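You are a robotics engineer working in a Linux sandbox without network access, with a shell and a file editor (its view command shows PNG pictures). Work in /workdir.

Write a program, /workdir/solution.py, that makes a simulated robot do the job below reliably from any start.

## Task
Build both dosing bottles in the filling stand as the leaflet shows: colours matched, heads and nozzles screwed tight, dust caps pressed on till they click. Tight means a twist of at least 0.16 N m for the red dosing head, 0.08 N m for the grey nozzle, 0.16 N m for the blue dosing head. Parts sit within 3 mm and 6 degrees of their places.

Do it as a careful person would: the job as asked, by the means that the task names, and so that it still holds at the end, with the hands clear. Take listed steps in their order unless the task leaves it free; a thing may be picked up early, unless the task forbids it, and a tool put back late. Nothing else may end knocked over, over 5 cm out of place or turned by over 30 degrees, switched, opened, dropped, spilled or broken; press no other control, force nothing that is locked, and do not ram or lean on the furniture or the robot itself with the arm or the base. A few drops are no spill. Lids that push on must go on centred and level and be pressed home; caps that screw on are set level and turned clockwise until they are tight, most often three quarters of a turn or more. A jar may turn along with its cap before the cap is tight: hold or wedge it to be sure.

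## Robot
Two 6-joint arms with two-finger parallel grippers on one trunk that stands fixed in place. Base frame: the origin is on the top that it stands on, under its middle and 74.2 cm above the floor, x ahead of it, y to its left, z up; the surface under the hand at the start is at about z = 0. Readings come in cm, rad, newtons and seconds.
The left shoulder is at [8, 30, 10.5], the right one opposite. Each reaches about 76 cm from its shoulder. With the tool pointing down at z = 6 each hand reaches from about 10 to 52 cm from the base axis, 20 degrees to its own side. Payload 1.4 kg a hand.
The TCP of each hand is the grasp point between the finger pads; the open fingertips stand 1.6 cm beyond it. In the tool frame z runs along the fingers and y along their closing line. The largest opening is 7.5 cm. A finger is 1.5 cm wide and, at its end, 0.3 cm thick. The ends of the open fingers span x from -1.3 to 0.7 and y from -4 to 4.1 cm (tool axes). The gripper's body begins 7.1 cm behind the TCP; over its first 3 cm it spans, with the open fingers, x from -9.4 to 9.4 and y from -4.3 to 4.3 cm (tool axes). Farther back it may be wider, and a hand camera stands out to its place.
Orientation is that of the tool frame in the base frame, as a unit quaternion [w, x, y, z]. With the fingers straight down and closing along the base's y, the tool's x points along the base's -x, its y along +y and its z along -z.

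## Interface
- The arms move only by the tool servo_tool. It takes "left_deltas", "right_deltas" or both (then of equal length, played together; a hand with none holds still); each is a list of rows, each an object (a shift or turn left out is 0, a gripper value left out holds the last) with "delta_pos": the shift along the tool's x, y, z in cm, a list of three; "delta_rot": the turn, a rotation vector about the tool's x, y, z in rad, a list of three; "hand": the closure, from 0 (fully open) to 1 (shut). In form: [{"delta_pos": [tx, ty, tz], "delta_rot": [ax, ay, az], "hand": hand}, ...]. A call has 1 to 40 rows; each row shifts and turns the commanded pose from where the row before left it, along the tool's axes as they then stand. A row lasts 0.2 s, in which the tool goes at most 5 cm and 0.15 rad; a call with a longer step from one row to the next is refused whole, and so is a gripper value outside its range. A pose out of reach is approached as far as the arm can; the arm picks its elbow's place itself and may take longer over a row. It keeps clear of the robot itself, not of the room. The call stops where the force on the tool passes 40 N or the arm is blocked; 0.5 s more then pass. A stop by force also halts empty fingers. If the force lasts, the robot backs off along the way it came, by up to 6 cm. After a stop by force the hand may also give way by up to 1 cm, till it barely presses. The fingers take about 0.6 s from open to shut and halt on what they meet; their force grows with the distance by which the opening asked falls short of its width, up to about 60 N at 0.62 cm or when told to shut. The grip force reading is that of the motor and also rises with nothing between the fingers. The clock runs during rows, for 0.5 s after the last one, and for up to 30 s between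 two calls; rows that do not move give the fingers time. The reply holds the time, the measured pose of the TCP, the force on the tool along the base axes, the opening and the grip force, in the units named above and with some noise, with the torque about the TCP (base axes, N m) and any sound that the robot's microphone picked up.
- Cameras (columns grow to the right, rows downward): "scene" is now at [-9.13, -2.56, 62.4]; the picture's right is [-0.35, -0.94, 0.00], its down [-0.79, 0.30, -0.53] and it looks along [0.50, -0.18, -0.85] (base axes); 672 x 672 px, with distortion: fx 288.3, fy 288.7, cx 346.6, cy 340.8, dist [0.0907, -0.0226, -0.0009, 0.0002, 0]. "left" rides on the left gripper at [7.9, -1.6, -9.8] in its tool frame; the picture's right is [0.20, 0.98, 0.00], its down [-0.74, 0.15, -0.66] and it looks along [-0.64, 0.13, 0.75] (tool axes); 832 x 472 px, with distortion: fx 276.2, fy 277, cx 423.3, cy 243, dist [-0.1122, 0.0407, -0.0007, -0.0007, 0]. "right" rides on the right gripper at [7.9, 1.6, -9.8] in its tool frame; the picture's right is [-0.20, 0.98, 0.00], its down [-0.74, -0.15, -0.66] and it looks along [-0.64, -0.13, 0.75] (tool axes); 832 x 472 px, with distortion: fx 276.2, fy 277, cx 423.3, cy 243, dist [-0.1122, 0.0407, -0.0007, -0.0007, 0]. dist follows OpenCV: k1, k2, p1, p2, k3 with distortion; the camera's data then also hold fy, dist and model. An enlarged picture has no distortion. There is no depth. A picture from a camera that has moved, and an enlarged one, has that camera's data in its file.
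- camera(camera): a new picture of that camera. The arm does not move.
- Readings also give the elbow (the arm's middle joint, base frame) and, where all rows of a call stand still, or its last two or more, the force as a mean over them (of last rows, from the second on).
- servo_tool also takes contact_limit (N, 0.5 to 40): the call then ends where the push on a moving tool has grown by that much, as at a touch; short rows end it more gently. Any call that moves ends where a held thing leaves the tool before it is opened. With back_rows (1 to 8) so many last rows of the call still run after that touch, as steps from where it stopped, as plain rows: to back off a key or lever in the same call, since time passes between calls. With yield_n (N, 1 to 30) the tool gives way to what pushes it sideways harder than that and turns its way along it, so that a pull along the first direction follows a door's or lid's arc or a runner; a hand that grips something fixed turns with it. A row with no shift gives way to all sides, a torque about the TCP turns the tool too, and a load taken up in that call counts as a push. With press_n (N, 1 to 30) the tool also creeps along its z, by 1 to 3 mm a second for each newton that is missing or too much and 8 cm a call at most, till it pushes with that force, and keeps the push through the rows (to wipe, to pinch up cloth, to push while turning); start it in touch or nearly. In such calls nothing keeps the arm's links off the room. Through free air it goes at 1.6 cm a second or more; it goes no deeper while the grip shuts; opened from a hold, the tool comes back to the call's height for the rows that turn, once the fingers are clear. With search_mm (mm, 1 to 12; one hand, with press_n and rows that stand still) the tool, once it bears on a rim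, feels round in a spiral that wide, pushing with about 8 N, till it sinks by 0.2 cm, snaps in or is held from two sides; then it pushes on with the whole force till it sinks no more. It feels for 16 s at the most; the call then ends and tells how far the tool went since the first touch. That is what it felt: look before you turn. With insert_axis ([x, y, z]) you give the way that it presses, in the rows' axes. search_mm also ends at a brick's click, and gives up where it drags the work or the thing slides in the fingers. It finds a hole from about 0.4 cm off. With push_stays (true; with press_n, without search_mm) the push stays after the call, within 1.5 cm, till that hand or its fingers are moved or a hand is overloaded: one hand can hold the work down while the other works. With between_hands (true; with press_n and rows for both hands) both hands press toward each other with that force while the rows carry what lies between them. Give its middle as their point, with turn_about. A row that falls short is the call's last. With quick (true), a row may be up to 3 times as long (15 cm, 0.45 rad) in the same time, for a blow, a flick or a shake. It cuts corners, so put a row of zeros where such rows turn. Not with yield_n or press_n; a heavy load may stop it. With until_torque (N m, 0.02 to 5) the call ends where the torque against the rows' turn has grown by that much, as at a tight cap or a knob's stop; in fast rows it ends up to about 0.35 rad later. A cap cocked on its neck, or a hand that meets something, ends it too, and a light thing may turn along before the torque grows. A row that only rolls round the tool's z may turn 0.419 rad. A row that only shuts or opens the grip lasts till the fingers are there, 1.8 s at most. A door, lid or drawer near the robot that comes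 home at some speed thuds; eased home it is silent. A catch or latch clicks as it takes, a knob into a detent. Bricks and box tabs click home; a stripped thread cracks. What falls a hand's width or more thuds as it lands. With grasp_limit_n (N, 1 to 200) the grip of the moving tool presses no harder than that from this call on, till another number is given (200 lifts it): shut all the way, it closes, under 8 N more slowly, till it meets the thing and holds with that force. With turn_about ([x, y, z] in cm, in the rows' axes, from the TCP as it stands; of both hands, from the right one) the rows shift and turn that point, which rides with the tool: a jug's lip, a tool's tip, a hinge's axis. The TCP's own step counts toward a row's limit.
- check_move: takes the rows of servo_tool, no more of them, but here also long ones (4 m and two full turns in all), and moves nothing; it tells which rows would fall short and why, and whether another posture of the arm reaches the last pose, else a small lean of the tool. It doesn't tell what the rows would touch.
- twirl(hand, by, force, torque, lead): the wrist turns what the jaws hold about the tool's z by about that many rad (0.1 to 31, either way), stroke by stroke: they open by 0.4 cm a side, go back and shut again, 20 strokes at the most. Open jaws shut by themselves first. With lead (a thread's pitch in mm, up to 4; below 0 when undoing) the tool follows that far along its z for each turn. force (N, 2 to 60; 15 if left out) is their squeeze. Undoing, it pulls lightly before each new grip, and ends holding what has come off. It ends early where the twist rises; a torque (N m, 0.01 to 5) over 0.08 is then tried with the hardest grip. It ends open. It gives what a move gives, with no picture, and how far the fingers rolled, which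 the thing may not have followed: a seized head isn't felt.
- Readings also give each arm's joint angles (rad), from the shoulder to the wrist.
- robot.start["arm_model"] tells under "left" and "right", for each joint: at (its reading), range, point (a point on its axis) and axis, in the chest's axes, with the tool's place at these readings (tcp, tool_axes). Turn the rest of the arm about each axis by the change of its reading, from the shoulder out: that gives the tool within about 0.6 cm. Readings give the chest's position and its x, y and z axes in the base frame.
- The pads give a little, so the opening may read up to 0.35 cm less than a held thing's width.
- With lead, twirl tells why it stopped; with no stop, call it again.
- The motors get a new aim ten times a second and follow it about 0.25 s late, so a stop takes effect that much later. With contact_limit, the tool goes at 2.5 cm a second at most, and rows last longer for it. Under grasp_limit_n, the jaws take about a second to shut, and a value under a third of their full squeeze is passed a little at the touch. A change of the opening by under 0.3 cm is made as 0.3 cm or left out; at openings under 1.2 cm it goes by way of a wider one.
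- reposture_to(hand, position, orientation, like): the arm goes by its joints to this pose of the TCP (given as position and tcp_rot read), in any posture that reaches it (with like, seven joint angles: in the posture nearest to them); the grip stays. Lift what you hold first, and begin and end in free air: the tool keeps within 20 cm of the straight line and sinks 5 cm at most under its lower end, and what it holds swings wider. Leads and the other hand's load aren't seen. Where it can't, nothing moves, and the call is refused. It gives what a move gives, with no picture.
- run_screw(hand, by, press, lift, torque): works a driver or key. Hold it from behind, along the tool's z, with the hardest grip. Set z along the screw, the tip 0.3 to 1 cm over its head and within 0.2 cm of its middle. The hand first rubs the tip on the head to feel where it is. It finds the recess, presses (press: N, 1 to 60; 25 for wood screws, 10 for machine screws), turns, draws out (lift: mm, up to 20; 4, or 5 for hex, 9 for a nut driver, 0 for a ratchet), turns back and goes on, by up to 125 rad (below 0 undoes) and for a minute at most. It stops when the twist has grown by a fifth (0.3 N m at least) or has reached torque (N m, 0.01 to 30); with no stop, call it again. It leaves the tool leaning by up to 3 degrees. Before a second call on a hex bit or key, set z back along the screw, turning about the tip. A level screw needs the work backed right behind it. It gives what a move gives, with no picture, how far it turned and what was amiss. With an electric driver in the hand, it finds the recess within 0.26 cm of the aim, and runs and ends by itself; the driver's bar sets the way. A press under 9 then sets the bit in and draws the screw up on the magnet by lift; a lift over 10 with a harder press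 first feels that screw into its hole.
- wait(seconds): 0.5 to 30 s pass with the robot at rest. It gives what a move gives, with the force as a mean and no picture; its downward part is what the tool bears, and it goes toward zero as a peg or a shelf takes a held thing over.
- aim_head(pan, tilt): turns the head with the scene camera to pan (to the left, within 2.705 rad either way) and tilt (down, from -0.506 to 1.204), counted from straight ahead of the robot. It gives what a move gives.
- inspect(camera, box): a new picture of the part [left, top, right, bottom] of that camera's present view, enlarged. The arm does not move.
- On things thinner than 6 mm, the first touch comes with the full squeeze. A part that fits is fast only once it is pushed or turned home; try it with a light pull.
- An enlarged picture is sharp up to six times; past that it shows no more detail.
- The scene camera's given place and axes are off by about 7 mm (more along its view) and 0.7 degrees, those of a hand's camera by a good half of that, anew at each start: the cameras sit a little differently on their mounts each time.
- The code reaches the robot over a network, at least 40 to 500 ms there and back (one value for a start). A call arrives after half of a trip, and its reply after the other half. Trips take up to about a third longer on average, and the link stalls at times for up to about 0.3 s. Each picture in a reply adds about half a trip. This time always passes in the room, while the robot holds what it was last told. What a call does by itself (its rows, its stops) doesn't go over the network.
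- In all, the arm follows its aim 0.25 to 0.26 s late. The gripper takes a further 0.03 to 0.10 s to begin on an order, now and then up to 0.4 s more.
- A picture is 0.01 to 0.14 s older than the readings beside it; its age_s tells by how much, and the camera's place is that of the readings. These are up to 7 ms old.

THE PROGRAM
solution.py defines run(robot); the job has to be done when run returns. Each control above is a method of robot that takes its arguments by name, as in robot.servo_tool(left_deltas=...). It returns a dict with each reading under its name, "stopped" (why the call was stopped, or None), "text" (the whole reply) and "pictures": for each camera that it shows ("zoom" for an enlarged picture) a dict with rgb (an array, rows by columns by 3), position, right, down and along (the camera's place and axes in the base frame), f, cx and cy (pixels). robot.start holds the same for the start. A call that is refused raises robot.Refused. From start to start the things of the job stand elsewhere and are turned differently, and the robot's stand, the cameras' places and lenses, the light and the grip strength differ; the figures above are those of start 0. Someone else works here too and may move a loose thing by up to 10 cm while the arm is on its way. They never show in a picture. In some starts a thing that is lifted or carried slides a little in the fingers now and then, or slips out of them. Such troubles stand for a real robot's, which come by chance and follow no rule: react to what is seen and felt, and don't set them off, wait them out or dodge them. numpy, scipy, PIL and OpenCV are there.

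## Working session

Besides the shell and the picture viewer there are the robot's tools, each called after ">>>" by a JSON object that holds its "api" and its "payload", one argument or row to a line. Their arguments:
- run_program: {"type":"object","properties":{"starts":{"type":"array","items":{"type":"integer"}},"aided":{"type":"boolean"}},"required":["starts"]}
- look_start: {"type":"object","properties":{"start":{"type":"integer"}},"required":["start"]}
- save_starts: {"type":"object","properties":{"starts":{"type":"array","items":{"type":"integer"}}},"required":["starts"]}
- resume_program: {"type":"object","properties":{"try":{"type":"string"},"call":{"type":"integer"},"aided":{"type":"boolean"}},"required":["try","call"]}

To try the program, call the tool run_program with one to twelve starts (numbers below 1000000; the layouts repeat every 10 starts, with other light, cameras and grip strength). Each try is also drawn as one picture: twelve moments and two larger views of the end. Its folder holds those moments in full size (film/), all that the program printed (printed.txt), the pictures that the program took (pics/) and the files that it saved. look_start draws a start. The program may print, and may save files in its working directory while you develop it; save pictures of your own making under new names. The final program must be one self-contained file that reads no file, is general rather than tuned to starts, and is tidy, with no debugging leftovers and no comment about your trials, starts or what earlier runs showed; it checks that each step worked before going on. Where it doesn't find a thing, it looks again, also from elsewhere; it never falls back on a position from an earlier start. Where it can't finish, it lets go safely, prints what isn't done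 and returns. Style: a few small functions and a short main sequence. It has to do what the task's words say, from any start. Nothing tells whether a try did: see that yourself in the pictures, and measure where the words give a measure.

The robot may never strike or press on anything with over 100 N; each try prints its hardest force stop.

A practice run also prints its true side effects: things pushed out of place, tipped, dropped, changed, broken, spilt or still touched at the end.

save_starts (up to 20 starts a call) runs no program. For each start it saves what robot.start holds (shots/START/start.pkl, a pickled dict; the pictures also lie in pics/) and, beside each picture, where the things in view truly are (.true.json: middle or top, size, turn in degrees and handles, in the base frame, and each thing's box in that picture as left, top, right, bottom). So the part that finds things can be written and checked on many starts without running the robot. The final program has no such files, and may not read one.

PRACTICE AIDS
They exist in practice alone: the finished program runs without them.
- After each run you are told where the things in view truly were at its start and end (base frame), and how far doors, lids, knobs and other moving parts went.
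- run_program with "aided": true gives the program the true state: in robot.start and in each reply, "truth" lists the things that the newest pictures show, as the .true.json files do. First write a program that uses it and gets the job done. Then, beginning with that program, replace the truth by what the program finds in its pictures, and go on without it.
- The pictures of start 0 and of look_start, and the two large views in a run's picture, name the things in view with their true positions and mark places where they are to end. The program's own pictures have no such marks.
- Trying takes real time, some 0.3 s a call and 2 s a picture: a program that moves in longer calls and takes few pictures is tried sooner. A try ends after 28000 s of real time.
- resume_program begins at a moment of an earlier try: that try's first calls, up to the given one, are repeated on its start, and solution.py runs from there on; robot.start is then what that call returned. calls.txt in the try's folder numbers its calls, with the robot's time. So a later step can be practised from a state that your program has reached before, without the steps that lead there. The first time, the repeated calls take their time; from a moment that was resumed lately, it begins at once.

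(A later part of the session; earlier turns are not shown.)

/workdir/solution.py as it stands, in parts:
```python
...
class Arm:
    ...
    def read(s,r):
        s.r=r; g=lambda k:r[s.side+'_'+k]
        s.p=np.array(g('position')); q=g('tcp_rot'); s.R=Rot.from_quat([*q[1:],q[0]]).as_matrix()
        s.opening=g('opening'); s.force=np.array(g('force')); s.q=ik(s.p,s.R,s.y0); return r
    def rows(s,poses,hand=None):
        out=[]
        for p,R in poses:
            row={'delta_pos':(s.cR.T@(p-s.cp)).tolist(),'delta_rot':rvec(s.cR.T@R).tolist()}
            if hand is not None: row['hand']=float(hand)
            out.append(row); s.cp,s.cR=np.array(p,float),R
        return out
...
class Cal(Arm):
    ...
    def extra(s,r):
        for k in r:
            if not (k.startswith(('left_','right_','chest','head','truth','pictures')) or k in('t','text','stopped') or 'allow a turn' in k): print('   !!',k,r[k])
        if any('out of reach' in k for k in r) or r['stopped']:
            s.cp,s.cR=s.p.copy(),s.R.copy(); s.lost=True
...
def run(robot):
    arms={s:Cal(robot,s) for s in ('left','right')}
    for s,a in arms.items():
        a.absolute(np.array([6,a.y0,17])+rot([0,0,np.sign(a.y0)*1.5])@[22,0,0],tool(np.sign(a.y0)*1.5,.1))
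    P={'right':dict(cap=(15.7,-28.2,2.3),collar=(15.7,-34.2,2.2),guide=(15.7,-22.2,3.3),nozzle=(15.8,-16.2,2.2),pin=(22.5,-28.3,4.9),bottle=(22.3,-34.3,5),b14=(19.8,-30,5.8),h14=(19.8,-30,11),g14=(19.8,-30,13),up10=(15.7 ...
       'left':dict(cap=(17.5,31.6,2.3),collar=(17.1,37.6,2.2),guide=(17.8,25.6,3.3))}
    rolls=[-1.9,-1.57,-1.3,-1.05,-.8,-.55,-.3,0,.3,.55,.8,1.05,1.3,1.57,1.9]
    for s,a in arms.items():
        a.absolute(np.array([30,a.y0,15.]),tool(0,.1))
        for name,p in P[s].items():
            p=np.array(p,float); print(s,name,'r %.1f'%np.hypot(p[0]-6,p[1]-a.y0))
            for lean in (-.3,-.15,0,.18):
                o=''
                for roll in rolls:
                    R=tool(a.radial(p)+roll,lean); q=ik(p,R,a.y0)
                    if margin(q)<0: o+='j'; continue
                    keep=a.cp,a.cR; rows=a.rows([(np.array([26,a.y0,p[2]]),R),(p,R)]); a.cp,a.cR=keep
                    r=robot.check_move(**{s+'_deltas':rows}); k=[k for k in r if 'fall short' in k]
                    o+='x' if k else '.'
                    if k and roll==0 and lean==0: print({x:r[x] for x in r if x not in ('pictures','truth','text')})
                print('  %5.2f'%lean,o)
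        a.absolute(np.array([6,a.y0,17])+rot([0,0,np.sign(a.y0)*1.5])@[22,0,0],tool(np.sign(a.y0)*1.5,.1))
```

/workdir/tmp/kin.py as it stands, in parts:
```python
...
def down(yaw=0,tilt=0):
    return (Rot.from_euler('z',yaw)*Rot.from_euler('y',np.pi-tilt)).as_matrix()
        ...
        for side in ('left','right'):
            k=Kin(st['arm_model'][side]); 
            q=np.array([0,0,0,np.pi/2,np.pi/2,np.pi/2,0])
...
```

View /workdir/tmp/a.png

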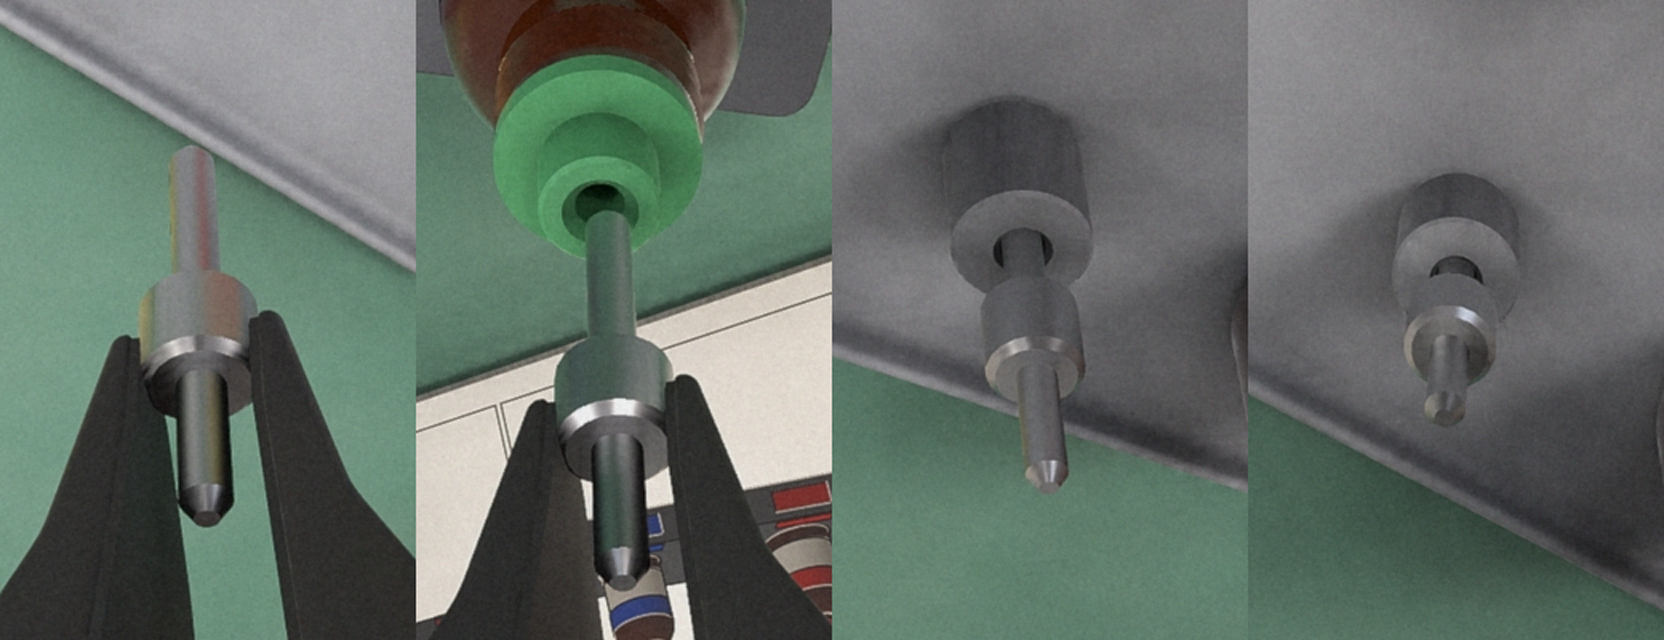

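```bash
mkdir -p /workdir/src; cd /workdir/src; cat > p1_geometry.py <<'EOF'
"""Builds both dosing bottles in the filling stand.

Things are found by fitting their outlines to the edges in the hand cameras' pictures. The same fits
calibrate the arms, whose readings are some degrees off. Lengths are in cm, angles in rad, forces in N;
a pose is a 4 x 4 matrix.
"""
from collections import namedtuple
from functools import lru_cache
from itertools import product

import cv2
import numpy as np
from numpy.linalg import inv, norm
from scipy.linalg import block_diag
from scipy.spatial.transform import Rotation


class Trouble(Exception):
    """A step did not work out."""


# ---------------------------------------------------------------- geometry

X, Y, Z = np.eye(3)


def shift(offset):
    pose = np.eye(4)
    pose[:3, 3] = offset
    return pose


def turn(vector):
    pose = np.eye(4)
    pose[:3, :3] = cv2.Rodrigues(np.array(vector, float))[0]
    return pose


def twist(six):
    """The pose made of a shift and a rotation vector."""
    return shift(six[:3]) @ turn(six[3:])


def untwist(pose):
    return np.r_[pose[:3, 3], Rotation.from_matrix(pose[:3, :3]).as_rotvec()]


def apply(pose, points):
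    return points @ pose[:3, :3].T + pose[:3, 3]


def unit(vectors):
    return vectors / (norm(vectors, axis=-1, keepdims=True) + 1e-12)


def aligning(a, b):
    """The shortest turn that takes direction a to direction b."""
    return turn(unit(np.cross(a, b)) * np.arctan2(norm(np.cross(a, b)), a @ b))


def line(start, end, step):
    """Poses on the straight way from start to end, about `step` apart."""
    way, swing = end[:3, 3] - start[:3, 3], untwist(inv(start) @ end)[3:]
    count = int(max(norm(way) / step, norm(swing) / 0.1)) + 1
    return [shift(way * k / count) @ start @ turn(swing * k / count) for k in range(1, count + 1)]


def jacobian(pose_of, values):
    """How a pose shifts and turns, along the outer axes, with each of the values that it depends on."""
    here = pose_of(values)
    columns = []
    for step in 1e-5 * np.eye(len(values)):
        there = pose_of(values + step)
        spin = there[:3, :3] @ here[:3, :3].T
        columns.append(np.r_[there[:3, 3] - here[:3, 3], spin[2, 1], spin[0, 2], spin[1, 0]])
    return np.array(columns).T / 1e-5


# ---------------------------------------------------------------- kinematics of one arm

SHOULDER = np.array([2.0, 0, 10.5])
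UPPER_ARM = np.array([0, 0, 26.405])
FOREARM = np.array([24.5, 0, 6.005])
WRIST = 7.41
TCP = np.array([4.39, 0, 16.63])
LOW = np.array([-2.583, -1.536, 0.035, -1.536, -1.536, -2.059])
HIGH = np.array([2.583, 2.059, 3.054, 1.536, 1.536, 2.059])
DOWN = turn(np.pi * Y)


def forward(q):
    """The tool's pose over the arm's foot at joint angles q."""
    pose = turn(q[0] * Z) @ shift(SHOULDER) @ turn(q[1] * Y) @ shift(UPPER_ARM)
    pose = pose @ turn((q[2] - np.pi / 2) * Y) @ shift(FOREARM) @ turn((q[3] - np.pi / 2) * Y)
    return pose @ shift(-WRIST * Z) @ turn(-q[4] * X) @ turn(-q[5] * Z) @ DOWN @ shift(TCP)


def inverse(pose):
    """The joint angles for a pose over the arm's foot; not numbers where it is too far."""
    centre = pose @ shift(-TCP)
    swing = np.arctan2(centre[1, 3], centre[0, 3])
    centre = turn(-swing * Z) @ centre
    pitch, tip = np.arctan2(-centre[0, 2], -centre[2, 2]), -np.arcsin(centre[1, 2])
    reach = centre[:3, 3] + WRIST * np.array([np.sin(pitch), 0, np.cos(pitch)]) - SHOULDER
    a, b, c = norm(UPPER_ARM), norm(FOREARM), norm(reach)
    if c >= a + b:
        return np.full(6, np.nan)
    shoulder = np.arctan2(reach[0], reach[2]) - np.arccos((a * a + c * c - b * b) / (2 * a * c))
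    elbow = np.pi - np.arccos((a * a + b * b - c * c) / (2 * a * b)) + np.arctan2(FOREARM[2], FOREARM[0])
    rest = inv(turn(pitch * Y) @ turn(-tip * X)) @ centre @ DOWN
    roll = -np.arctan2(rest[1, 0], rest[0, 0])
    return np.array([swing, shoulder, elbow, pitch - shoulder - elbow + np.pi, tip, roll])


EOF
cat > p2_shapes.py <<'EOF'
# ---------------------------------------------------------------- shapes
# A shape gives the edges that it may show to an eye (points and directions), spots of known colour,
# and how deep a point lies inside it.

# Cross-sections: radius, height, 1 at a visible rim, and the colour from there to the next row.
SECTIONS = {
    "bottle": [(0, 0, 0, None), (1.85, 0, 0, None), (1.95, 0.1, 1, None), (1.95, 4.7, 1, "own"),
               (1.95, 6.0, 1, None), (1.95, 6.3, 0, "brown"), (1.71, 6.95, 0, "brown"),
               (1.16, 7.65, 0, "brown"), (1.16, 9.2, 1, None), (0.85, 9.2, 1, None), (0.85, 7, 0, None),
               (0, 7, 0, None)],
    "guide": [(0.26, 0, 0, None), (0.82, 0, 1, "green"), (0.82, 1.0, 0, None), (1.2, 1.0, 1, None),
              (1.2, 1.3, 1, "green"), (0.68, 1.3, 1, "green"), (0.68, 2.1, 1, None), (0.6, 2.2, 1, "green"),
              (0.4, 2.2, 1, None), (0.26, 2.0, 1, None)],
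    "pin": [(0, 0, 0, None), (0.12, 0, 0, None), (0.24, 0.2, 1, None), (0.24, 2.6, 0, None),
            (0.55, 2.6, 1, "steel"), (0.55, 3.45, 1, None), (0.45, 3.6, 1, None), (0.24, 3.6, 1, "steel"),
            (0.24, 5.0, 1, None), (0.12, 5.2, 1, None), (0, 5.2, 0, None)],
    "holder": [(0.32, 0, 0, None), (0.78, 0, 1, None), (0.78, 1.6, 1, None), (0.32, 1.6, 1, None)],
    "head": [(1.3, 0, 0, None), (1.79, 0, 1, "own"), (1.79, 1.75, 1, None), (1.7, 2.05, 1, "white"),
             (1.39, 2.05, 0, None), (1.39, 2.8, 1, None), (1.26, 2.8, 0, "white"), (1.26, 3.9, 1, "white"),
             (0.7, 3.9, 0, "white"), (0.7, 5.4, 1, None), (0.3, 5.4, 1, None), (0.3, 2.2, 0, None),
             (1.3, 1.6, 0, None)],
    "collar": [(1.43, 0, 1, None), (2.0, 0, 1, "black"), (2.0, 0.8, 1, "black"), (1.43, 0.8, 1, "black")],
    "nozzle": [(0.75, 0, 0, None), (1.14, 0, 1, "grey"), (1.14, 1.1, 1, "grey"), (0.4, 2.6, 1, None),
               (0.13, 2.6, 1, None), (0.13, 1.3, 0, None), (0.75, 1.3, 0, None)],
    "cap": [(1.4, 0, 0, None), (1.6, 0, 1, "own"), (1.6, 4.0, 1, None), (1.4, 4.2, 1, "own"),
            (0, 4.2, 0, None), (0, 4.05, 0, None), (1.4, 3.9, 0, None)],
}


def circle(radius, height, gap):
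    angles = np.linspace(0, 2 * np.pi, int(2 * np.pi * radius / gap) + 8, endpoint=False)
    outward = np.c_[np.cos(angles), np.sin(angles), 0 * angles]
    return np.c_[radius * outward + height * Z, np.cross(Z, outward)]


def stroke(start, end, gap):
    start, end = np.array(start, float), np.array(end, float)
    count = max(int(norm(end - start) / gap), 1)
    points = start + (end - start) * (np.arange(count)[:, None] + 0.5) / count
    return np.c_[points, np.tile(unit(end - start), (count, 1))]


class Lathe:
    """Round pieces on one axis, each given by its kind and the height of its foot."""
    CELL = 0.02

    def __init__(self, colour, *pieces):
        self.colour, self.pieces, self.sides = colour, pieces, []
        grid = np.zeros((1000, 150), np.uint8)
        for kind, foot in pieces:
            rows = [(r, z + foot, rim, colour if paint == "own" else paint) for r, z, rim, paint in SECTIONS[kind]]
            self.sides += [row + after[:2] for row, after in zip(rows, rows[1:] + rows[:1])]
            corners = (np.array([row[:2] for row in rows]) + [0, 1]) / self.CELL
            cv2.fillPoly(grid, [np.round(corners).astype(np.int32)], 1)
        inside, outside = (cv2.distanceTransform(g, cv2.DIST_L2, 3) for g in (grid, 1 - grid))
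        self.field = (inside - outside - grid) * self.CELL
        self.radius, self.height = np.max([side[:2] for side in self.sides], axis=0)

    def edges(self, eye, gap=0.1):
        found = [circle(r, z, gap) for r, z, rim, *_ in self.sides if rim]
        for r, z, _, _, r2, z2 in self.sides:
            graze = (r + (r2 - r) / (z2 - z) * (eye[2] - z)) / norm(eye[:2]) if z2 > z and r else 1
            if abs(graze) < 1:
                for angle in np.arctan2(eye[1], eye[0]) + np.arccos(graze) * np.array([1, -1]):
                    outward = np.cos(angle) * X + np.sin(angle) * Y
                    found.append(stroke(r * outward + z * Z, r2 * outward + z2 * Z, gap))
        return np.vstack(found)

    def spots(self):
        return [(point[:3], paint) for r, z, _, paint, r2, z2 in self.sides if paint
                for point in circle((r + r2) / 2, (z + z2) / 2, 9)]

    def depth(self, points):
        row = np.clip((points[..., 2] + 1) / self.CELL + 0.5, 0, 999).astype(int)
        column = np.minimum(np.hypot(points[..., 0], points[..., 1]) / self.CELL + 0.5, 149).astype(int)
        return self.field[row, column]


lathe = lru_cache(None)(Lathe)


class Stand:
    """The filling stand: a block with two round pockets and a colour mark before each."""
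    LENGTH, WIDTH, TOP, FLOOR, BORE = 9.96, 3.57, 2.8, 0.8, 2.06
    POCKETS = {"red": -5.58, "blue": 5.58}
    MARK, MARK_ROWS, MARK_HEIGHTS = 1.8, (-2.45, -3.35), (0.74, 2.21)

    def edges(self, eye, gap=0.1):
        x, y, z, gap = self.LENGTH, self.WIDTH, self.TOP, 2 * gap
        found = [stroke((0.8 - x, s * y, z), (x - 0.8, s * y, z), gap) for s in (1, -1)]
        found += [stroke((s * x, 0.8 - y, z), (s * x, y - 0.8, z), gap) for s in (1, -1)]
        for middle in self.POCKETS.values():
            found += [circle(self.BORE, h, gap) + [middle, 0, 0, 0, 0, 0] for h in (z, self.FLOOR)]
            ends = middle - self.MARK, middle + self.MARK
            for rows in ([(row, z) for row in self.MARK_ROWS], [(-y, h) for h in self.MARK_HEIGHTS]):
                found += [stroke((ends[0], *row), (ends[1], *row), gap) for row in rows]
                found += [stroke((end, *rows[0]), (end, *rows[1]), gap) for end in ends]
        return np.vstack(found)

    def spots(self):
        return [(np.array([middle + x, np.mean(self.MARK_ROWS), self.TOP]), colour)
                for colour, middle in self.POCKETS.items() for x in (0, -1.2, 1.2)]

    def depth(self, points):
        x, y, z = np.moveaxis(points, -1, 0)
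        pocket = np.maximum(np.hypot(abs(x) - self.POCKETS["blue"], y) - self.BORE, self.FLOOR - z)
        return np.minimum.reduce([self.LENGTH - abs(x), self.WIDTH - abs(y), self.TOP - z, pocket])


class Fingers:
    """Both fingers in the tool's frame; y counts from a pad's face outward."""
    OUTER = np.array([(0.5, 0.28, 1.5), (0.49, 0.755, -1.2), (0.55, 2.41, -5.3)])
    BACK = np.array([(0.45, 0, 1.56), (-0.62, 0, 1.55), (-1.89, 0, 0.13), (-2.9, 0, -1.46)])

    def __init__(self, opening):
        self.half = opening / 2

    def edges(self, eye, gap=0.1):
        outer = np.vstack([self.OUTER[:2], self.OUTER[1:].mean(axis=0)])
        ridges = [(ridge + self.half * Y) * [1, side, 1] for ridge in (outer, self.BACK) for side in (1, -1)]
        return np.vstack([stroke(a, b, gap)[1:-1] for ridge in ridges for a, b in zip(ridge, ridge[1:])])

    def depth(self, points):
        x, y, z = np.moveaxis(points, -1, 0)
        y = abs(y) - self.half
        back = np.interp(z, self.BACK[:0:-1, 2], self.BACK[:0:-1, 0]) + np.minimum(z + 1.46, 0)
        thickness = np.interp(z, self.OUTER[::-1, 2], self.OUTER[::-1, 1])
        taper = np.clip((x - back) / (0.5 - back + 1e-6), 0, 1) ** 0.5
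        finger = np.minimum.reduce([y, thickness * taper - y, 0.5 - x, x - back, 1.56 - z])
        return np.maximum(finger, np.minimum(-6 - z, 3 - x))


class Thing:
    """A shape with its pose (in the hand's frame when held) and the spread of that pose along its axes."""

    def __init__(self, shape, pose, spread=(0,) * 6, held=False):
        self.shape, self.pose, self.spread, self.held = shape, pose, spread, held
        self.match = 0

    @property
    def place(self):
        return self.pose[:3, 3]


RAY = np.r_[np.arange(0.04, 1, 0.04), np.arange(1, 16, 0.12)]


def in_sight(shape, points, eye, others=()):
    """Which points the eye sees past their shape and other shapes, given with the pose into their frames."""
    rays = points[:, None] + unit(eye - points)[:, None] * RAY[:, None]
    clear = shape.depth(rays).max(axis=1) < 0.02
    for other, into in others:
        clear[clear] = other.depth(apply(into, rays[clear])).max(axis=1, initial=-1) < -0.07
    return clear


EOF
cat > p3_vision.py <<'EOF'
# ---------------------------------------------------------------- pictures

# Colours as the logarithms of red over green, blue over green, and brightness: their means and spreads.
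COLOURS = {
    "red": ((1.2, -0.05, 4.2), (0.45, 0.3, 0.8)), "blue": ((-0.6, 0.75, 4.2), (0.35, 0.35, 0.8)),
    "green": ((-0.7, -0.45, 4.4), (0.25, 0.25, 0.7)), "brown": ((0.45, -0.1, 3.6), (0.35, 0.25, 0.7)),
    "white": ((0, -0.03, 5.2), (0.15, 0.15, 0.5)), "grey": ((0, 0.05, 4.1), (0.15, 0.15, 0.45)),
    "black": ((0, 0, 3.6), (0.15, 0.15, 0.45)), "steel": ((0, -0.05, 4.7), (0.3, 0.3, 0.8)),
}


class Picture:
    """A camera picture with the lookups that finding and fitting need."""

    def __init__(self, data):
        self.focal = np.array([data["f"], data.get("fy", data["f"])])
        self.centre = np.array([data["cx"], data["cy"]])
        self.lens = data.get("dist", np.zeros(5))
        self.image = cv2.GaussianBlur(data["rgb"].astype(np.float32), (0, 0), 0.8)
        self.size = np.array(self.image.shape[1::-1])
        red, green, blue = np.moveaxis(np.log(self.image + 10), -1, 0)
        self.tones = np.dstack([red - green, blue - green, (red + green + blue) / 3])
        soft = cv2.GaussianBlur(np.log(self.image + 25), (0, 0), 1.0)
        gx, gy = cv2.Sobel(soft, -1, 1, 0) / 8, cv2.Sobel(soft, -1, 0, 1) / 8
        xx, xy, yy = (gx * gx).sum(2), (gx * gy).sum(2), (gy * gy).sum(2)
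        strength = np.sqrt(xx + yy) + 1e-6
        self.grain = np.dstack([xx - yy, 2 * xy]) / (strength * (strength + 0.025))[..., None]

    def project(self, points):
        flat = np.clip(points[..., :2] / np.maximum(points[..., 2:], 0.1), -3, 3)
        k1, k2, p1, p2, k3 = self.lens
        square = (flat ** 2).sum(-1, keepdims=True)
        skew = np.array([p2, p1])
        scale = 1 + square * (k1 + square * (k2 + square * k3)) + 2 * (flat @ skew)[..., None]
        return self.centre + self.focal * (flat * scale + square * skew)

    def outline(self, points, directions):
        """Pixels of edge points, and the directions across the edge there."""
        pixels = self.project(points)
        along = unit(self.project(points + 0.01 * directions) - pixels)
        return pixels, along[..., ::-1] * [-1, 1]

    def shows(self, pixels):
        return ((pixels > 4) & (pixels < self.size - 5)).all(-1)

    def lookup(self, layer, pixels):
        spot = np.clip(pixels + 0.5, 0, self.size - 1).astype(int)
        return layer[spot[..., 1], spot[..., 0]]

    def edge_score(self, pixels, across):
        """From -1 to 1: how well the picture's edges at these pixels run the expected way."""
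        wanted = np.stack([across[..., 0] ** 2 - across[..., 1] ** 2, 2 * across.prod(-1)], -1)
        return (self.lookup(self.grain, pixels) * wanted).sum(-1) * self.shows(pixels)

    def colour_score(self, pixels, colours):
        mean, spread = np.moveaxis([COLOURS[colour] for colour in colours], 1, 0)
        return np.exp(-0.5 * (((self.lookup(self.tones, pixels) - mean) / spread) ** 2).sum(-1)) * self.shows(pixels)

    def nearest_edges(self, pixels, across, window):
        """How far across each pixel the likeliest edge lies, and how clear it is."""
        steps = np.arange(-window - 2, window + 3)
        cuts = 0
        for aside in (-2, 0, 2):
            at = (pixels + aside * across[:, ::-1] * [1, -1])[:, None] + steps[:, None] * across[:, None]
            cuts = cuts + cv2.remap(self.image, at.astype(np.float32), None, cv2.INTER_LINEAR) / 3
        slope = norm(cuts[:, 2:] - cuts[:, :-2], axis=2) / 2
        inner, rows = slope[:, 1:-1], np.arange(len(pixels))
        contrast = inner / (cuts[:, 2:-2].mean(2) + 25) * ((inner >= slope[:, :-2]) & (inner >= slope[:, 2:]))
        best = (contrast / (contrast + 0.04) * np.exp(-1.4 * (steps[2:-2] / window) ** 2)).argmax(1)
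        before, peak, after = (slope[rows, best + k] for k in range(3))
        offset = best - window + np.clip(0.5 * (before - after) / (before - 2 * peak + after - 1e-9), -0.5, 0.5)
        return offset, np.clip((contrast[rows, best] - 0.008) / (contrast[rows, best] + 0.02), 0, 1)


def pattern_scores(picture, camera, shape, lie, cells, steepness):
    """How well a shape, turned by `lie` relative to the line of sight, would match at each of the cells."""
    eye = lie[:3, :3].T @ (30 * (np.cos(steepness) * X + np.sin(steepness) * Z))
    edges = shape.edges(eye, 0.25)
    edges = edges[in_sight(shape, edges[:, :3], eye)]
    edges = edges[np.linspace(0, len(edges) - 1, 60).astype(int)]
    spots, colours = map(np.array, zip(*shape.spots()))
    seen = in_sight(shape, spots, eye)
    toward = unit((camera[:3, 3] - cells) * [1, 1, 0])
    axes = camera[:3, :3].T @ np.stack([toward, np.cross(Z, toward), 0 * toward + Z], -1) @ lie[:3, :3]
    origins = (apply(inv(camera), cells + lie[2, 3] * Z))[:, None]
    scores = picture.colour_score(picture.project(origins + spots[seen] @ axes.mT), colours[seen]).mean(1)
    likely = scores > 0.25
    outline = picture.outline(origins[likely] + edges[:, :3] @ axes[likely].mT, edges[:, 3:] @ axes[likely].mT)
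    scores[likely] = np.sqrt(scores[likely]) * picture.edge_score(*outline).mean(1)
    return scores * likely


def search(picture, camera, shape, centre, reach, lies=(np.eye(4),), step=0.2):
    """The likeliest poses of a shape that rests within reach of a centre, with their scores, best first."""
    offsets = np.mgrid[-reach:reach:step, -reach:reach:step, 0:1].reshape(3, -1).T
    cells = centre + offsets[norm(offsets, axis=1) < reach]
    sight = unit(camera[:3, 3] - cells)
    usable = picture.shows(picture.project(apply(inv(camera), cells))) & (sight[:, 2] > 0.5)
    cells, sight = cells[usable], sight[usable]
    bands = np.minimum(np.round(np.arcsin(sight[:, 2]) / 0.35) * 0.35, 1.4)
    scores = np.zeros((len(lies), len(cells)))
    for (k, lie), band in product(enumerate(lies), np.unique(bands)):
        scores[k, bands == band] = pattern_scores(picture, camera, shape, lie, cells[bands == band], band)
    found = []
    while len(found) < 3 and scores.max(initial=0) > 0.1:
        k, at = np.unravel_index(scores.argmax(), scores.shape)
        facing = turn(np.arctan2(sight[at, 1], sight[at, 0]) * Z)
        found.append((scores[k, at], shift(cells[at]) @ facing @ lies[k]))
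        scores[:, norm(cells - cells[at], axis=1) < 3] = 0
    return found


class Fit:
    """Finds the arm's errors and the things' poses that best explain pictures from one standpoint."""

    def __init__(self, arm, things, wide, *zooms):
        self.arm, self.things = arm, things
        self.start = np.r_[arm.error, np.zeros(6 * len(things))]
        self.doubt = block_diag(arm.doubt, *[np.diag(np.square(t.spread) + 1e-8) for t in things])
        self.state, self.left = self.start, self.doubt
        self.slopes = [jacobian(lambda state: self.in_camera(k, state), self.state) for k in range(len(things))]
        self.trace()
        for k in range(len(things)):
            self.slide(wide, k)
        self.trace()
        for window in (5, 4, 3, 2):
            self.refine([(wide, window)])
        for window in (7, 5, 4, 3, 3) if zooms else ():
            self.refine([(wide, 2)] + [(zoom, window) for zoom in zooms])

    def pose(self, k, state):
        return self.things[k].pose @ twist(state[len(self.arm.error):][6 * k:6 * k + 6])

    def in_camera(self, k, state):
        if self.things[k].held:
            return inv(self.arm.mount @ twist(state[MOUNT])) @ shift(state[FINGERS]) @ self.pose(k, state)
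        return inv(self.arm.camera(state)) @ self.pose(k, state)

    def trace(self):
        """Works out which edges of each thing the camera can see."""
        poses = [self.in_camera(k, self.state) for k in range(len(self.things))]
        self.edges = []
        for thing, pose in zip(self.things, poses):
            others = [(t.shape, inv(p) @ pose) for t, p in zip(self.things, poses) if t is not thing]
            edges = thing.shape.edges(inv(pose)[:3, 3])
            self.edges.append(edges[in_sight(thing.shape, edges[:, :3], inv(pose)[:3, 3], others)])

    def outline(self, picture, k):
        """A thing's edge pixels, the directions across them, their motion with the state, and their scale."""
        pose = self.in_camera(k, self.state)
        points = apply(pose, self.edges[k][:, :3])
        pixels, across = picture.outline(points, self.edges[k][:, 3:] @ pose[:3, :3].T)
        shown = picture.shows(pixels)
        points, pixels = points[shown], pixels[shown]
        per_cm = np.stack([picture.project(points + 1e-3 * axis) - pixels for axis in (X, Y, Z)], -1) / 1e-3
        motion = np.concatenate([per_cm, np.cross((points - pose[:3, 3])[:, None], per_cm)], -1) @ self.slopes[k]
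        return pixels, across[shown], motion, picture.focal[0] / norm(pose[:3, 3])

    def slide(self, picture, k):
        """Slides a thing's outline over the picture, as far as its pose is in doubt, to where it fits best."""
        pixels, across, motion, _ = self.outline(picture, k)
        if len(pixels) < 20:
            return
        motion, every = motion.mean(0), len(pixels) // 120 + 1
        spread = motion @ self.left @ motion.T + 2 * np.eye(2)
        reach = np.minimum(3.5 * np.sqrt(np.diag(spread)), 90).astype(int)
        moves = np.mgrid[-reach[0]:reach[0] + 1, -reach[1]:reach[1] + 1].reshape(2, -1).T
        scores = picture.edge_score(pixels[::every] + moves[:, None], across[::every]).mean(1)
        move = moves[np.argmax(scores - 0.008 * (moves @ inv(spread) * moves).sum(1))]
        gain = self.left @ motion.T @ inv(spread)
        self.state, self.left = self.state + gain @ move, self.left - gain @ motion @ self.left

    def refine(self, views):
        """Pulls all outlines onto the nearest edges, and notes which share of each outline lies on one."""
        rows, self.matches = [], np.zeros(len(self.things))
        for (picture, window), k in product(views, range(len(self.things))):
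            pixels, across, motion, scale = self.outline(picture, k)
            if len(pixels) >= 20:
                offsets, clarity = picture.nearest_edges(pixels, across, window)
                noise = np.hypot(0.4, 0.012 * scale)
                self.matches[k] = np.mean((abs(offsets) < 1.5 * noise) * np.minimum(3 * clarity, 1))
                weights = clarity ** 2 / noise ** 2 * min(1, 60 / len(pixels))
                rows.append(np.c_[offsets, weights, 0 * offsets + window / 4, (across[..., None] * motion).sum(1)])
        if not rows:
            return
        rows, prior, step = np.vstack(rows), inv(self.doubt), 0 * self.state
        (offsets, weights, tolerance), slopes = rows.T[:3], rows[:, 3:]
        for _ in range(4):
            weighted = slopes.T * weights / (1 + ((offsets - slopes @ step) / tolerance) ** 2)
            self.left = inv(prior + weighted @ slopes)
            step = self.left @ (weighted @ offsets + prior @ (self.start - self.state))
        self.state = self.state + step

    def accept(self):
        """Takes the result over into the arm's calibration and the things."""
        count = len(self.arm.error)
        self.arm.error, self.arm.doubt = self.state[:count], self.left[:count, :count]
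        for thing, pose in [(thing, self.pose(k, self.state)) for k, thing in enumerate(self.things)]:
            thing.pose = pose


EOF
python3 -c "import numpy, scipy, cv2; print(numpy.__version__, scipy.__version__, cv2.__version__)"
```

```text
2.3.5 1.16.1 4.12.0
```

```bash
cd /workdir/src; python3 - <<'EOF'
s=open('p2_shapes.py').read()
s=s.replace('''    """A shape with its pose (in the hand's frame when held) and the spread of that pose along its axes."""

    def __init__(self, shape, pose, spread=(0,) * 6, held=False):
        self.shape, self.pose, self.spread, self.held = shape, pose, spread, held
        self.match = 0
''','''    """A shape with its pose (in the hand's frame when held) and how far that may be off, along its own axes."""

    def __init__(self, shape, pose, spread=(0,) * 6, held=False, pivot=0):
        self.shape, self.pose, self.spread, self.held, self.pivot = shape, pose, spread, held, pivot
''')
open('p2_shapes.py','w').write(s)
s=open('p3_vision.py').read()
s=s.replace('''        return self.things[k].pose @ twist(state[len(self.arm.error):][6 * k:6 * k + 6])
''','''        thing, change = self.things[k], state[len(self.arm.error):][6 * k:6 * k + 6]
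        return thing.pose @ shift(thing.pivot * Z) @ twist(change) @ shift(-thing.pivot * Z)
''')
open('p3_vision.py','w').write(s)
EOF
cat > p4_arm.py <<'EOF'
# ---------------------------------------------------------------- the arms

# What makes an arm's true pose differ from its readings: joint offsets and play, the place of its foot,
# of its camera and of its fingers, and a small rest that changes from one standpoint to the next.
OFFSETS, PLAY, FOOT, MOUNT, FINGERS, REST = (slice(a, a + n) for a, n in
                                             ((0, 6), (6, 6), (12, 6), (18, 6), (24, 3), (27, 6)))
ERROR_SPREAD = np.repeat([0.03, 0.002, 2.0, 0.5, 0.012, 0.04, 0.35, 0.008, 0.15, 0.03, 0.0012],
                         [6, 6, 2, 1, 2, 1, 3, 3, 3, 3, 3])
STIFFNESS = np.array([80, 80, 80, 10, 10, 10])  # N m per rad
FRICTION = np.array([0.009, 0.013, 0.019, 0.016, 0.013, 0.012])  # how far a joint trails its command
OPEN = 7.5
FINGER_POINTS = np.array([(0.5, 0.3, 1.6), (-0.6, 0, 1.6), (-1.9, 0, 0.1), (-2.9, 0, -1.5), (-4.5, 0, -3.4),
                          (-6, 0, -5.3), (0.5, 0.8, -1.2), (0.5, 1.6, -3.3), (0.5, 2.4, -5.3)])
BODY_POINTS = np.array(list(product(np.linspace(-9.4, 10.6, 11), np.linspace(-4.3, 4.3, 5), [-7.1])))


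def pointing(lean):
    """The hand pointing down, leaning forward about its closing line."""
    return turn((np.pi - lean) * Y)


class Arm:
    """One arm with its camera. Its poses are true ones, as far as the calibration has got."""

    def __init__(self, robot, side):
        self.robot, self.side = robot, side
        self.foot = shift(np.multiply(robot.start["arm_model"][side]["point"][0], [1, 1, 0]))
        self.error, self.doubt = np.zeros(len(ERROR_SPREAD)), np.diag(ERROR_SPREAD ** 2)
        self.bias, self.friction, self.slack = np.zeros(6), FRICTION.copy(), np.zeros(6)
        self.q, self.held, self.heard, self.in_step = None, None, "", False
        self.read(robot.start)
        self.command = self.q
        view = robot.start["pictures"][side]
        camera = shift(view["position"])
        camera[:3, :3] = Rotation.from_matrix(np.c_[view["right"], view["down"], view["along"]]).as_matrix()
        self.mount = inv(self.foot @ forward(self.q)) @ camera

    def read(self, reply):
        position, quaternion, self.force, self.moment, self.opening = (
            reply[f"{self.side}_{name}"] for name in ("position", "tcp_rot", "force", "moment", "opening"))
        pose = shift(position)
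        pose[:3, :3] = Rotation.from_quat(np.roll(quaternion, -1)).as_matrix()
        q = inverse(inv(self.foot) @ pose)
        if self.q is not None:
            self.slack = np.clip(self.slack - (q - self.q) / 0.003, -1, 1)
        self.q = q
        self.heard += str(reply.get("heard", ""))

    # --- true poses

    def flange(self, error, q):
        q = q + error[OFFSETS] + error[PLAY] * self.slack
        return self.foot @ twist(error[FOOT]) @ forward(q) @ twist(error[REST])

    def camera(self, error=None):
        error = self.error if error is None else error
        return self.flange(error, self.q) @ twist(error[MOUNT]) @ self.mount

    def hand(self, q=None):
        return self.flange(self.error, self.q if q is None else q) @ shift(self.error[FINGERS])

    @property
    def base(self):
        return self.foot @ twist(self.error[FOOT])

    def polar(self, point):
        x, y, _ = point - self.base[:3, 3]
        return np.hypot(x, y), np.arctan2(y, x)

    def facing(self, point, roll=0):
        """An upright frame at a point, with x away from the arm's foot but for the roll."""
        return shift(point) @ turn((self.polar(point)[1] + roll) * Z)

    def solve(self, pose):
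        """Joint angles for a hand's pose, and how far the hand has to tip outward to get there."""
        pivot = (pose @ self.held.pose if self.held else pose)[:3, 3]
        frame, tail = self.facing(pivot), inv(twist(self.error[REST]) @ shift(self.error[FINGERS]))
        for tip in np.arange(0, 1, 0.015):
            q = inverse(inv(self.base) @ frame @ turn(-tip * Y) @ inv(frame) @ pose @ tail) - self.error[OFFSETS]
            if q[3] < HIGH[3] - 0.035 and q[2] > 0.5:
                if np.all((q > LOW) & (q < HIGH)):
                    return q, tip
                break
        raise Trouble(f"the {self.side} arm does not reach {pose[:3, 3].round()}")

    # --- motion

    def rows(self, commands, longest=4.5, widest=0.13):
        """The tool's rows that lead through these joint commands."""
        rows, last = [], self.command
        for command in commands:
            step = untwist(inv(forward(last)) @ forward(command))
            count = int(max(norm(step[:3]) / longest, norm(step[3:]) / widest)) + 1
            poses = [forward(q) for q in np.linspace(last, command, count + 1)]
            steps = [untwist(inv(a) @ b).tolist() for a, b in zip(poses, poses[1:])]
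            rows += [{"delta_pos": step[:3], "delta_rot": step[3:]} for step in steps]
            last = command
        return rows

    def send(self, commands, opening=None, **limits):
        commands = np.clip(commands, LOW + 0.002, HIGH - 0.002)
        rows = self.rows(commands)
        if opening is not None:
            rows = [dict(row, hand=1 - min(opening / OPEN, 1)) for row in rows]
        self.command = commands[-1]
        for first in range(0, len(rows), 40):
            reply = self.robot.servo_tool(**{f"{self.side}_deltas": rows[first:first + 40]}, **limits)
            self.read(reply)
            if reply["stopped"] or any("out of reach" in key for key in reply):
                self.command, self.in_step = self.q, False
                raise Trouble(f"the {self.side} arm stopped short ({reply['stopped'] or 'out of reach'})")

    def get_in_step(self):
        """Gives the arm an absolute aim, since a stop leaves its commanded pose unknown."""
        if not self.in_step:
            pose = self.foot @ forward(self.q)
            quaternion = np.roll(Rotation.from_matrix(pose[:3, :3]).as_quat(), 1)
            self.command, self.in_step = self.q, True
            self.read(self.robot.reposture_to(hand=self.side, position=pose[:3, 3].tolist(),
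                                              orientation=quaternion.tolist()))

    def allows(self, poses):
        """Whether the arm gets through these poses without meeting the robot."""
        rows = self.rows([self.solve(pose)[0] for pose in poses], 30, 1)
        return not any("fall short" in key for key in self.robot.check_move(**{f"{self.side}_deltas": rows}))

    def pressing(self, q, force):
        """The change of command with which the soft joints push straight down."""
        return -force * jacobian(forward, q)[2] / 100 / STIFFNESS

    def glide(self, poses, opening=None, press=0, learn=False):
        """Follows poses, leading each joint by its friction; in free air it can learn that friction anew."""
        commands, last, way = [], self.q, np.zeros(6)
        for q in [self.solve(pose)[0] for pose in poses]:
            moves = abs(q - last) > 0.003
            way, last = np.where(moves, np.sign(q - last), way), np.where(moves, q, last)
            commands.append(q + self.bias + (self.friction + self.error[PLAY]) * way + self.pressing(q, press))
        start = self.q
        self.send(commands + commands[-1:] * 2, opening)
        if learn and self.in_step and abs(self.force[2]) < 3:
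            miss = np.clip(self.command - self.q - self.bias - self.friction * way, -0.01, 0.01)
            miss *= (self.q - start) * way > 0.02
            self.bias, self.friction = self.bias + 0.15 * miss, self.friction + 0.15 * miss * way

    def move(self, goal, step=1.0, **options):
        self.glide(line(self.hand(), goal, step), **options)

    def relax(self, opening=None, rows=1, **limits):
        """Sets each command amid its joint's friction, so that the hand pushes on nothing."""
        self.send([self.q + self.bias] * rows, opening, **limits)

    def grip(self, force):
        self.relax(0, 7, grasp_limit_n=force)

    def settle(self, goal, point=np.zeros(3), within=0.03):
        """Inches a point of the hand to a goal, with the two wrist joints and for the height the shoulder."""
        boost = np.zeros(6)
        for _ in range(12):
            miss, start = goal - apply(self.hand(), point), self.q
            joints = [3, 4] if abs(miss[2]) < 0.09 else [3, 4, 1]
            if norm(miss[:2]) < within and len(joints) == 2:
                break
            slopes = jacobian(lambda q: self.hand(q) @ shift(point), start)[:len(joints), joints]
            step = np.zeros(6)
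            step[joints] = np.linalg.solve(slopes, miss[:len(joints)])
            step[joints] *= abs(step[joints]) * norm(slopes, axis=0) > 0.6 * within
            self.send([start + self.bias + step + np.sign(step) * (self.friction + boost)])
            boost = np.where((step != 0) & (abs(self.q - start) < 0.0012), boost + 0.0015, 0)
        self.relax()

    def dip_way(self, point):
        """Where a point of the hand goes for each cm that the shoulder alone lowers it, and the shoulder's turn."""
        slope = jacobian(lambda q: self.hand(q) @ shift(point), self.q)[:3, 1]
        return slope / -slope[2], 1 / -slope[2]

    def dip(self, point, depth):
        """Lowers a point of the hand with the shoulder alone, so that no other joint's friction sets it off."""
        turns = np.linspace(0, depth * self.dip_way(point)[1], 4)[1:] + self.friction[1]
        self.send([self.q + self.bias + angle * np.eye(6)[1] for angle in turns])

    # --- ways through the room; an obstacle is an upright cylinder: place, radius and top

    def lack(self, pose, obstacles, margin, opening=OPEN):
        """How much higher the hand, with what it holds, must be to clear the obstacles."""
        half = (self.opening if self.held else opening) / 2
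        points = [BODY_POINTS] + [(FINGER_POINTS + half * Y) * [1, side, 1] for side in (1, -1)]
        if self.held:
            points.append(apply(self.held.pose, circle(self.held.shape.radius, 0, 2)[:, :3]))
        points = apply(pose, np.vstack(points))
        return max([top + margin - points[norm((points - place)[:, :2], axis=1) < radius + margin, 2].min(initial=99)
                    for place, radius, top in obstacles], default=-99)

    def route(self, goal, obstacles):
        """Poses from here to a goal: up, out from the shoulder, round over all obstacles, in and down."""
        ends = self.hand(), goal
        raised = [shift(max(11 - end[2, 3], 0) * Z) @ end for end in ends]
        outer = [shift(max(16 - self.polar(end[:3, 3])[0], 0) * self.facing(end[:3, 3])[:3, 0]) @ end
                 for end in raised]
        first, last = (self.solve(end)[0] for end in outer)
        count = int(max(abs(last - first) * [14, 14, 10, 8, 8, 8])) + 2
        poses = raised[:1] + line(raised[0], outer[0], 2) + [self.hand(q) for q in np.linspace(first, last, count)]
        poses += line(outer[1], raised[1], 2)
        places = np.array([pose[:3, 3] for pose in poses])
        heights = places[:, 2] + [max(self.lack(pose, obstacles, 1.3), 0) for pose in poses]
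        apart = norm(places[:, None, :2] - places[:, :2], axis=2)
        heights = (heights - np.maximum(apart - 2, 0)).max(axis=1)
        poses = [shift((height - pose[2, 3]) * Z) @ pose for pose, height in zip(poses, heights)]
        return line(ends[0], poses[0], 1.5) + poses + line(poses[-1], goal, 1.0)

    def travel(self, goal, obstacles, opening=None):
        self.get_in_step()
        self.glide(self.route(goal, obstacles), opening)

    # --- camera

    def picture(self):
        return Picture(self.robot.camera(camera=self.side)["pictures"][self.side])

    def zoom(self, wide, points):
        """An enlarged picture of the region round these points."""
        pixels = wide.project(apply(inv(self.camera()), points))
        half = np.maximum(np.ptp(pixels, axis=0) / 2 + 14, wide.size / 9)
        half = np.minimum((half / wide.size).max(), 0.35) * wide.size
        middle = np.clip((pixels.min(0) + pixels.max(0)) / 2, half, wide.size - half)
        box = np.r_[middle - half, middle + half].astype(int).tolist()
        return Picture(self.robot.inspect(camera=self.side, box=box)["pictures"]["zoom"])

    def fit(self, things, *pictures):
        """Fits things, and the fingers beside them, to pictures from the present standpoint."""
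        self.doubt[REST], self.doubt[:, REST], self.error[REST] = 0, 0, 0
        self.doubt[REST, REST] = np.diag(ERROR_SPREAD[REST] ** 2)
        return Fit(self, things + [Thing(Fingers(self.opening), np.eye(4), held=True)], *pictures)


EOF
cat > debug.py <<'EOF'


# ================= development only =================
import pickle, time, os
np.set_printoptions(precision=3, suppress=True, linewidth=220)
LOG = []
class Spy:
    def __init__(s, robot): s.r = robot; s.n = 0; s.start = robot.start; s.Refused = robot.Refused; s.truth = {}; s.t = 0; s.last = None; s.note(robot.start)
    def note(s, r):
        s.t = r.get('t', s.t)
        if 'truth' in r: s.last = r['truth']
        for k in r:
            if not (k.startswith(('left_', 'right_', 'chest', 'head', 'truth', 'pictures', 'arm_model')) or k in ('t', 'text', 'stopped') or 'allow a turn' in k or 'fall short' in k): print('   !! call', s.n, k, str(r[k])[:200])
        if r.get('stopped'): print('   !! call', s.n, 'stopped', r['stopped'])
    def __getattr__(s, name):
        f = getattr(s.r, name)
        def call(**kw):
            s.n += 1; r = f(**kw); s.note(r)
            for c, p in r.get('pictures', {}).items(): p['file'] = '%03d_%s' % (s.n, c)
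            return r
        return call
def say(*a): print('%4d %6.1f' % (SPY.n, SPY.t), *a)
_pinit = Picture.__init__
def pinit(s, data): _pinit(s, data); s.data = data
Picture.__init__ = pinit
def describe(sh): return ('stand',) if isinstance(sh, Stand) else ('fingers', sh.half * 2) if isinstance(sh, Fingers) else ('lathe', sh.colour, sh.pieces)
def short(sh): d = describe(sh); return d[0] if d[0] != 'lathe' else d[2][-1][0] + ('*' if len(d[2]) > 1 else '')
def armstate(a): return {k: (v.copy() if hasattr(v, 'copy') else v) for k, v in vars(a).items() if k not in ('robot', 'held')}
_finit = Fit.__init__
def finit(s, arm, things, *pics):
    rec = dict(n=SPY.n, arm=armstate(arm), things=[(describe(t.shape), t.pose.copy(), t.spread, t.held, t.pivot) for t in things], pics=[p.data['file'] for p in pics], truth=SPY.last)
    _finit(s, arm, things, *pics); rec.update(state=s.state, matches=s.matches, accepted=False); s.rec = rec; LOG.append(rec)
    d = s.state[len(arm.error):].reshape(-1, 6)
    say('fit', ' | '.join('%s %.2f' % (short(t.shape), m) + (' %s %s' % (x[:3].round(2), np.degrees(x[3:5]).round(1)) if np.any(t.spread) else '') for t, m, x in zip(things, s.matches, d)), 'cam', untwist(inv(arm.camera()) @ arm.camera(s.state)).round(3))
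Fit.__init__ = finit
_accept = Fit.accept
def accept(s): s.rec['accepted'] = True; _accept(s)
Fit.accept = accept
_picture = Arm.picture
def picture(s): p = _picture(s); LOG.append(dict(n=SPY.n, arm=armstate(s), pics=[p.data['file']], truth=SPY.last)); return p
Arm.picture = picture
_run = run
def run(robot):
    global SPY
    SPY = Spy(robot); t0 = time.process_time()
    try: _run(SPY)
    finally: pickle.dump(LOG, open('log.pkl', 'wb')); print('cpu %.0f' % (time.process_time() - t0))
EOF
cat > mk.sh <<'EOF'
#!/bin/sh
# mk.sh task.py [extra...]  -> solution.py
cd /workdir/src; cat p1_geometry.py p2_shapes.py p3_vision.py p4_arm.py "$@" > ../solution.py; python3 -m py_compile ../solution.py
EOF
chmod +x mk.sh
cat > t1.py <<'EOF'
STAND = Stand()
ANY_YAW = [turn(a * Z) for a in np.arange(0, 2 * np.pi, 0.09)]
FLOOR = [(np.zeros(3), 999, 9.8)]
def polar_pose(arm, radius, angle, height, lean, roll=0):
    return arm.base @ turn(angle * Z) @ shift([radius, 0, height]) @ turn(roll * Z) @ pointing(lean)
def run(robot):
    arms = {s: Arm(robot, s) for s in ('left', 'right')}
    for s, a in arms.items():
        a.move(shift(2 * Z) @ a.hand()); a.travel(polar_pose(a, 20, np.sign(a.foot[1, 3]) * 1.3, 18, .2), FLOOR)
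    a = arms['right']
    for angle in (-1.3, -.65, 0, .65, 1.3):
        a.travel(polar_pose(a, 17, angle, 19, .2), FLOOR); a.picture()
    t = [t for t in robot.start['truth'] if t['name'] == 'filling stand']
    if not t: t = [t for r in LOG for t in r['truth'] if t['name'] == 'filling stand']
    stand = Thing(STAND, shift([*t[0]['centre'][:2], 0]) @ turn(np.radians(t[0]['yaw']) * Z))
    for out, aside, height, lean, roll in ((2, 0, 15, .15, 0), (2, -6, 13, 0, .9), (0, 0, 13, 0, 1.6), (2, 6, 13, 0, -.9), (0, 0, 13, 0, -1.6), (6, 0, 20, .5, 0), (3, 13, 17, .2, 0), (3, -13, 17, .2, 0), (5, 0, 13, -.15, 0)):
        frame = a.facing(stand.place) @ turn(roll * Z); p = apply(frame, np.array([out, aside, height]))
        goal = a.facing(p, roll) @ pointing(lean)
        try:
            if not a.allows([goal]): say('skip'); continue
            a.travel(shift(1.5 * Z) @ goal, FLOOR); a.move(goal, learn=True); say('miss', untwist(inv(goal) @ a.hand()), (a.bias * 1000).round(), (a.friction * 1000).round())
        except Trouble as e: say(e); continue
        fit = a.fit([stand], a.picture())
        if fit.matches[0] > .4: fit.accept()
    print(a.error); print(np.sqrt(np.diag(a.doubt)))
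    for angle in (-1.3, -.65, 0, .65, 1.3):
        a.travel(polar_pose(a, 17, angle, 19, .2), FLOOR); a.picture()
EOF
./mk.sh t1.py debug.py
```

```text
(no output)
```

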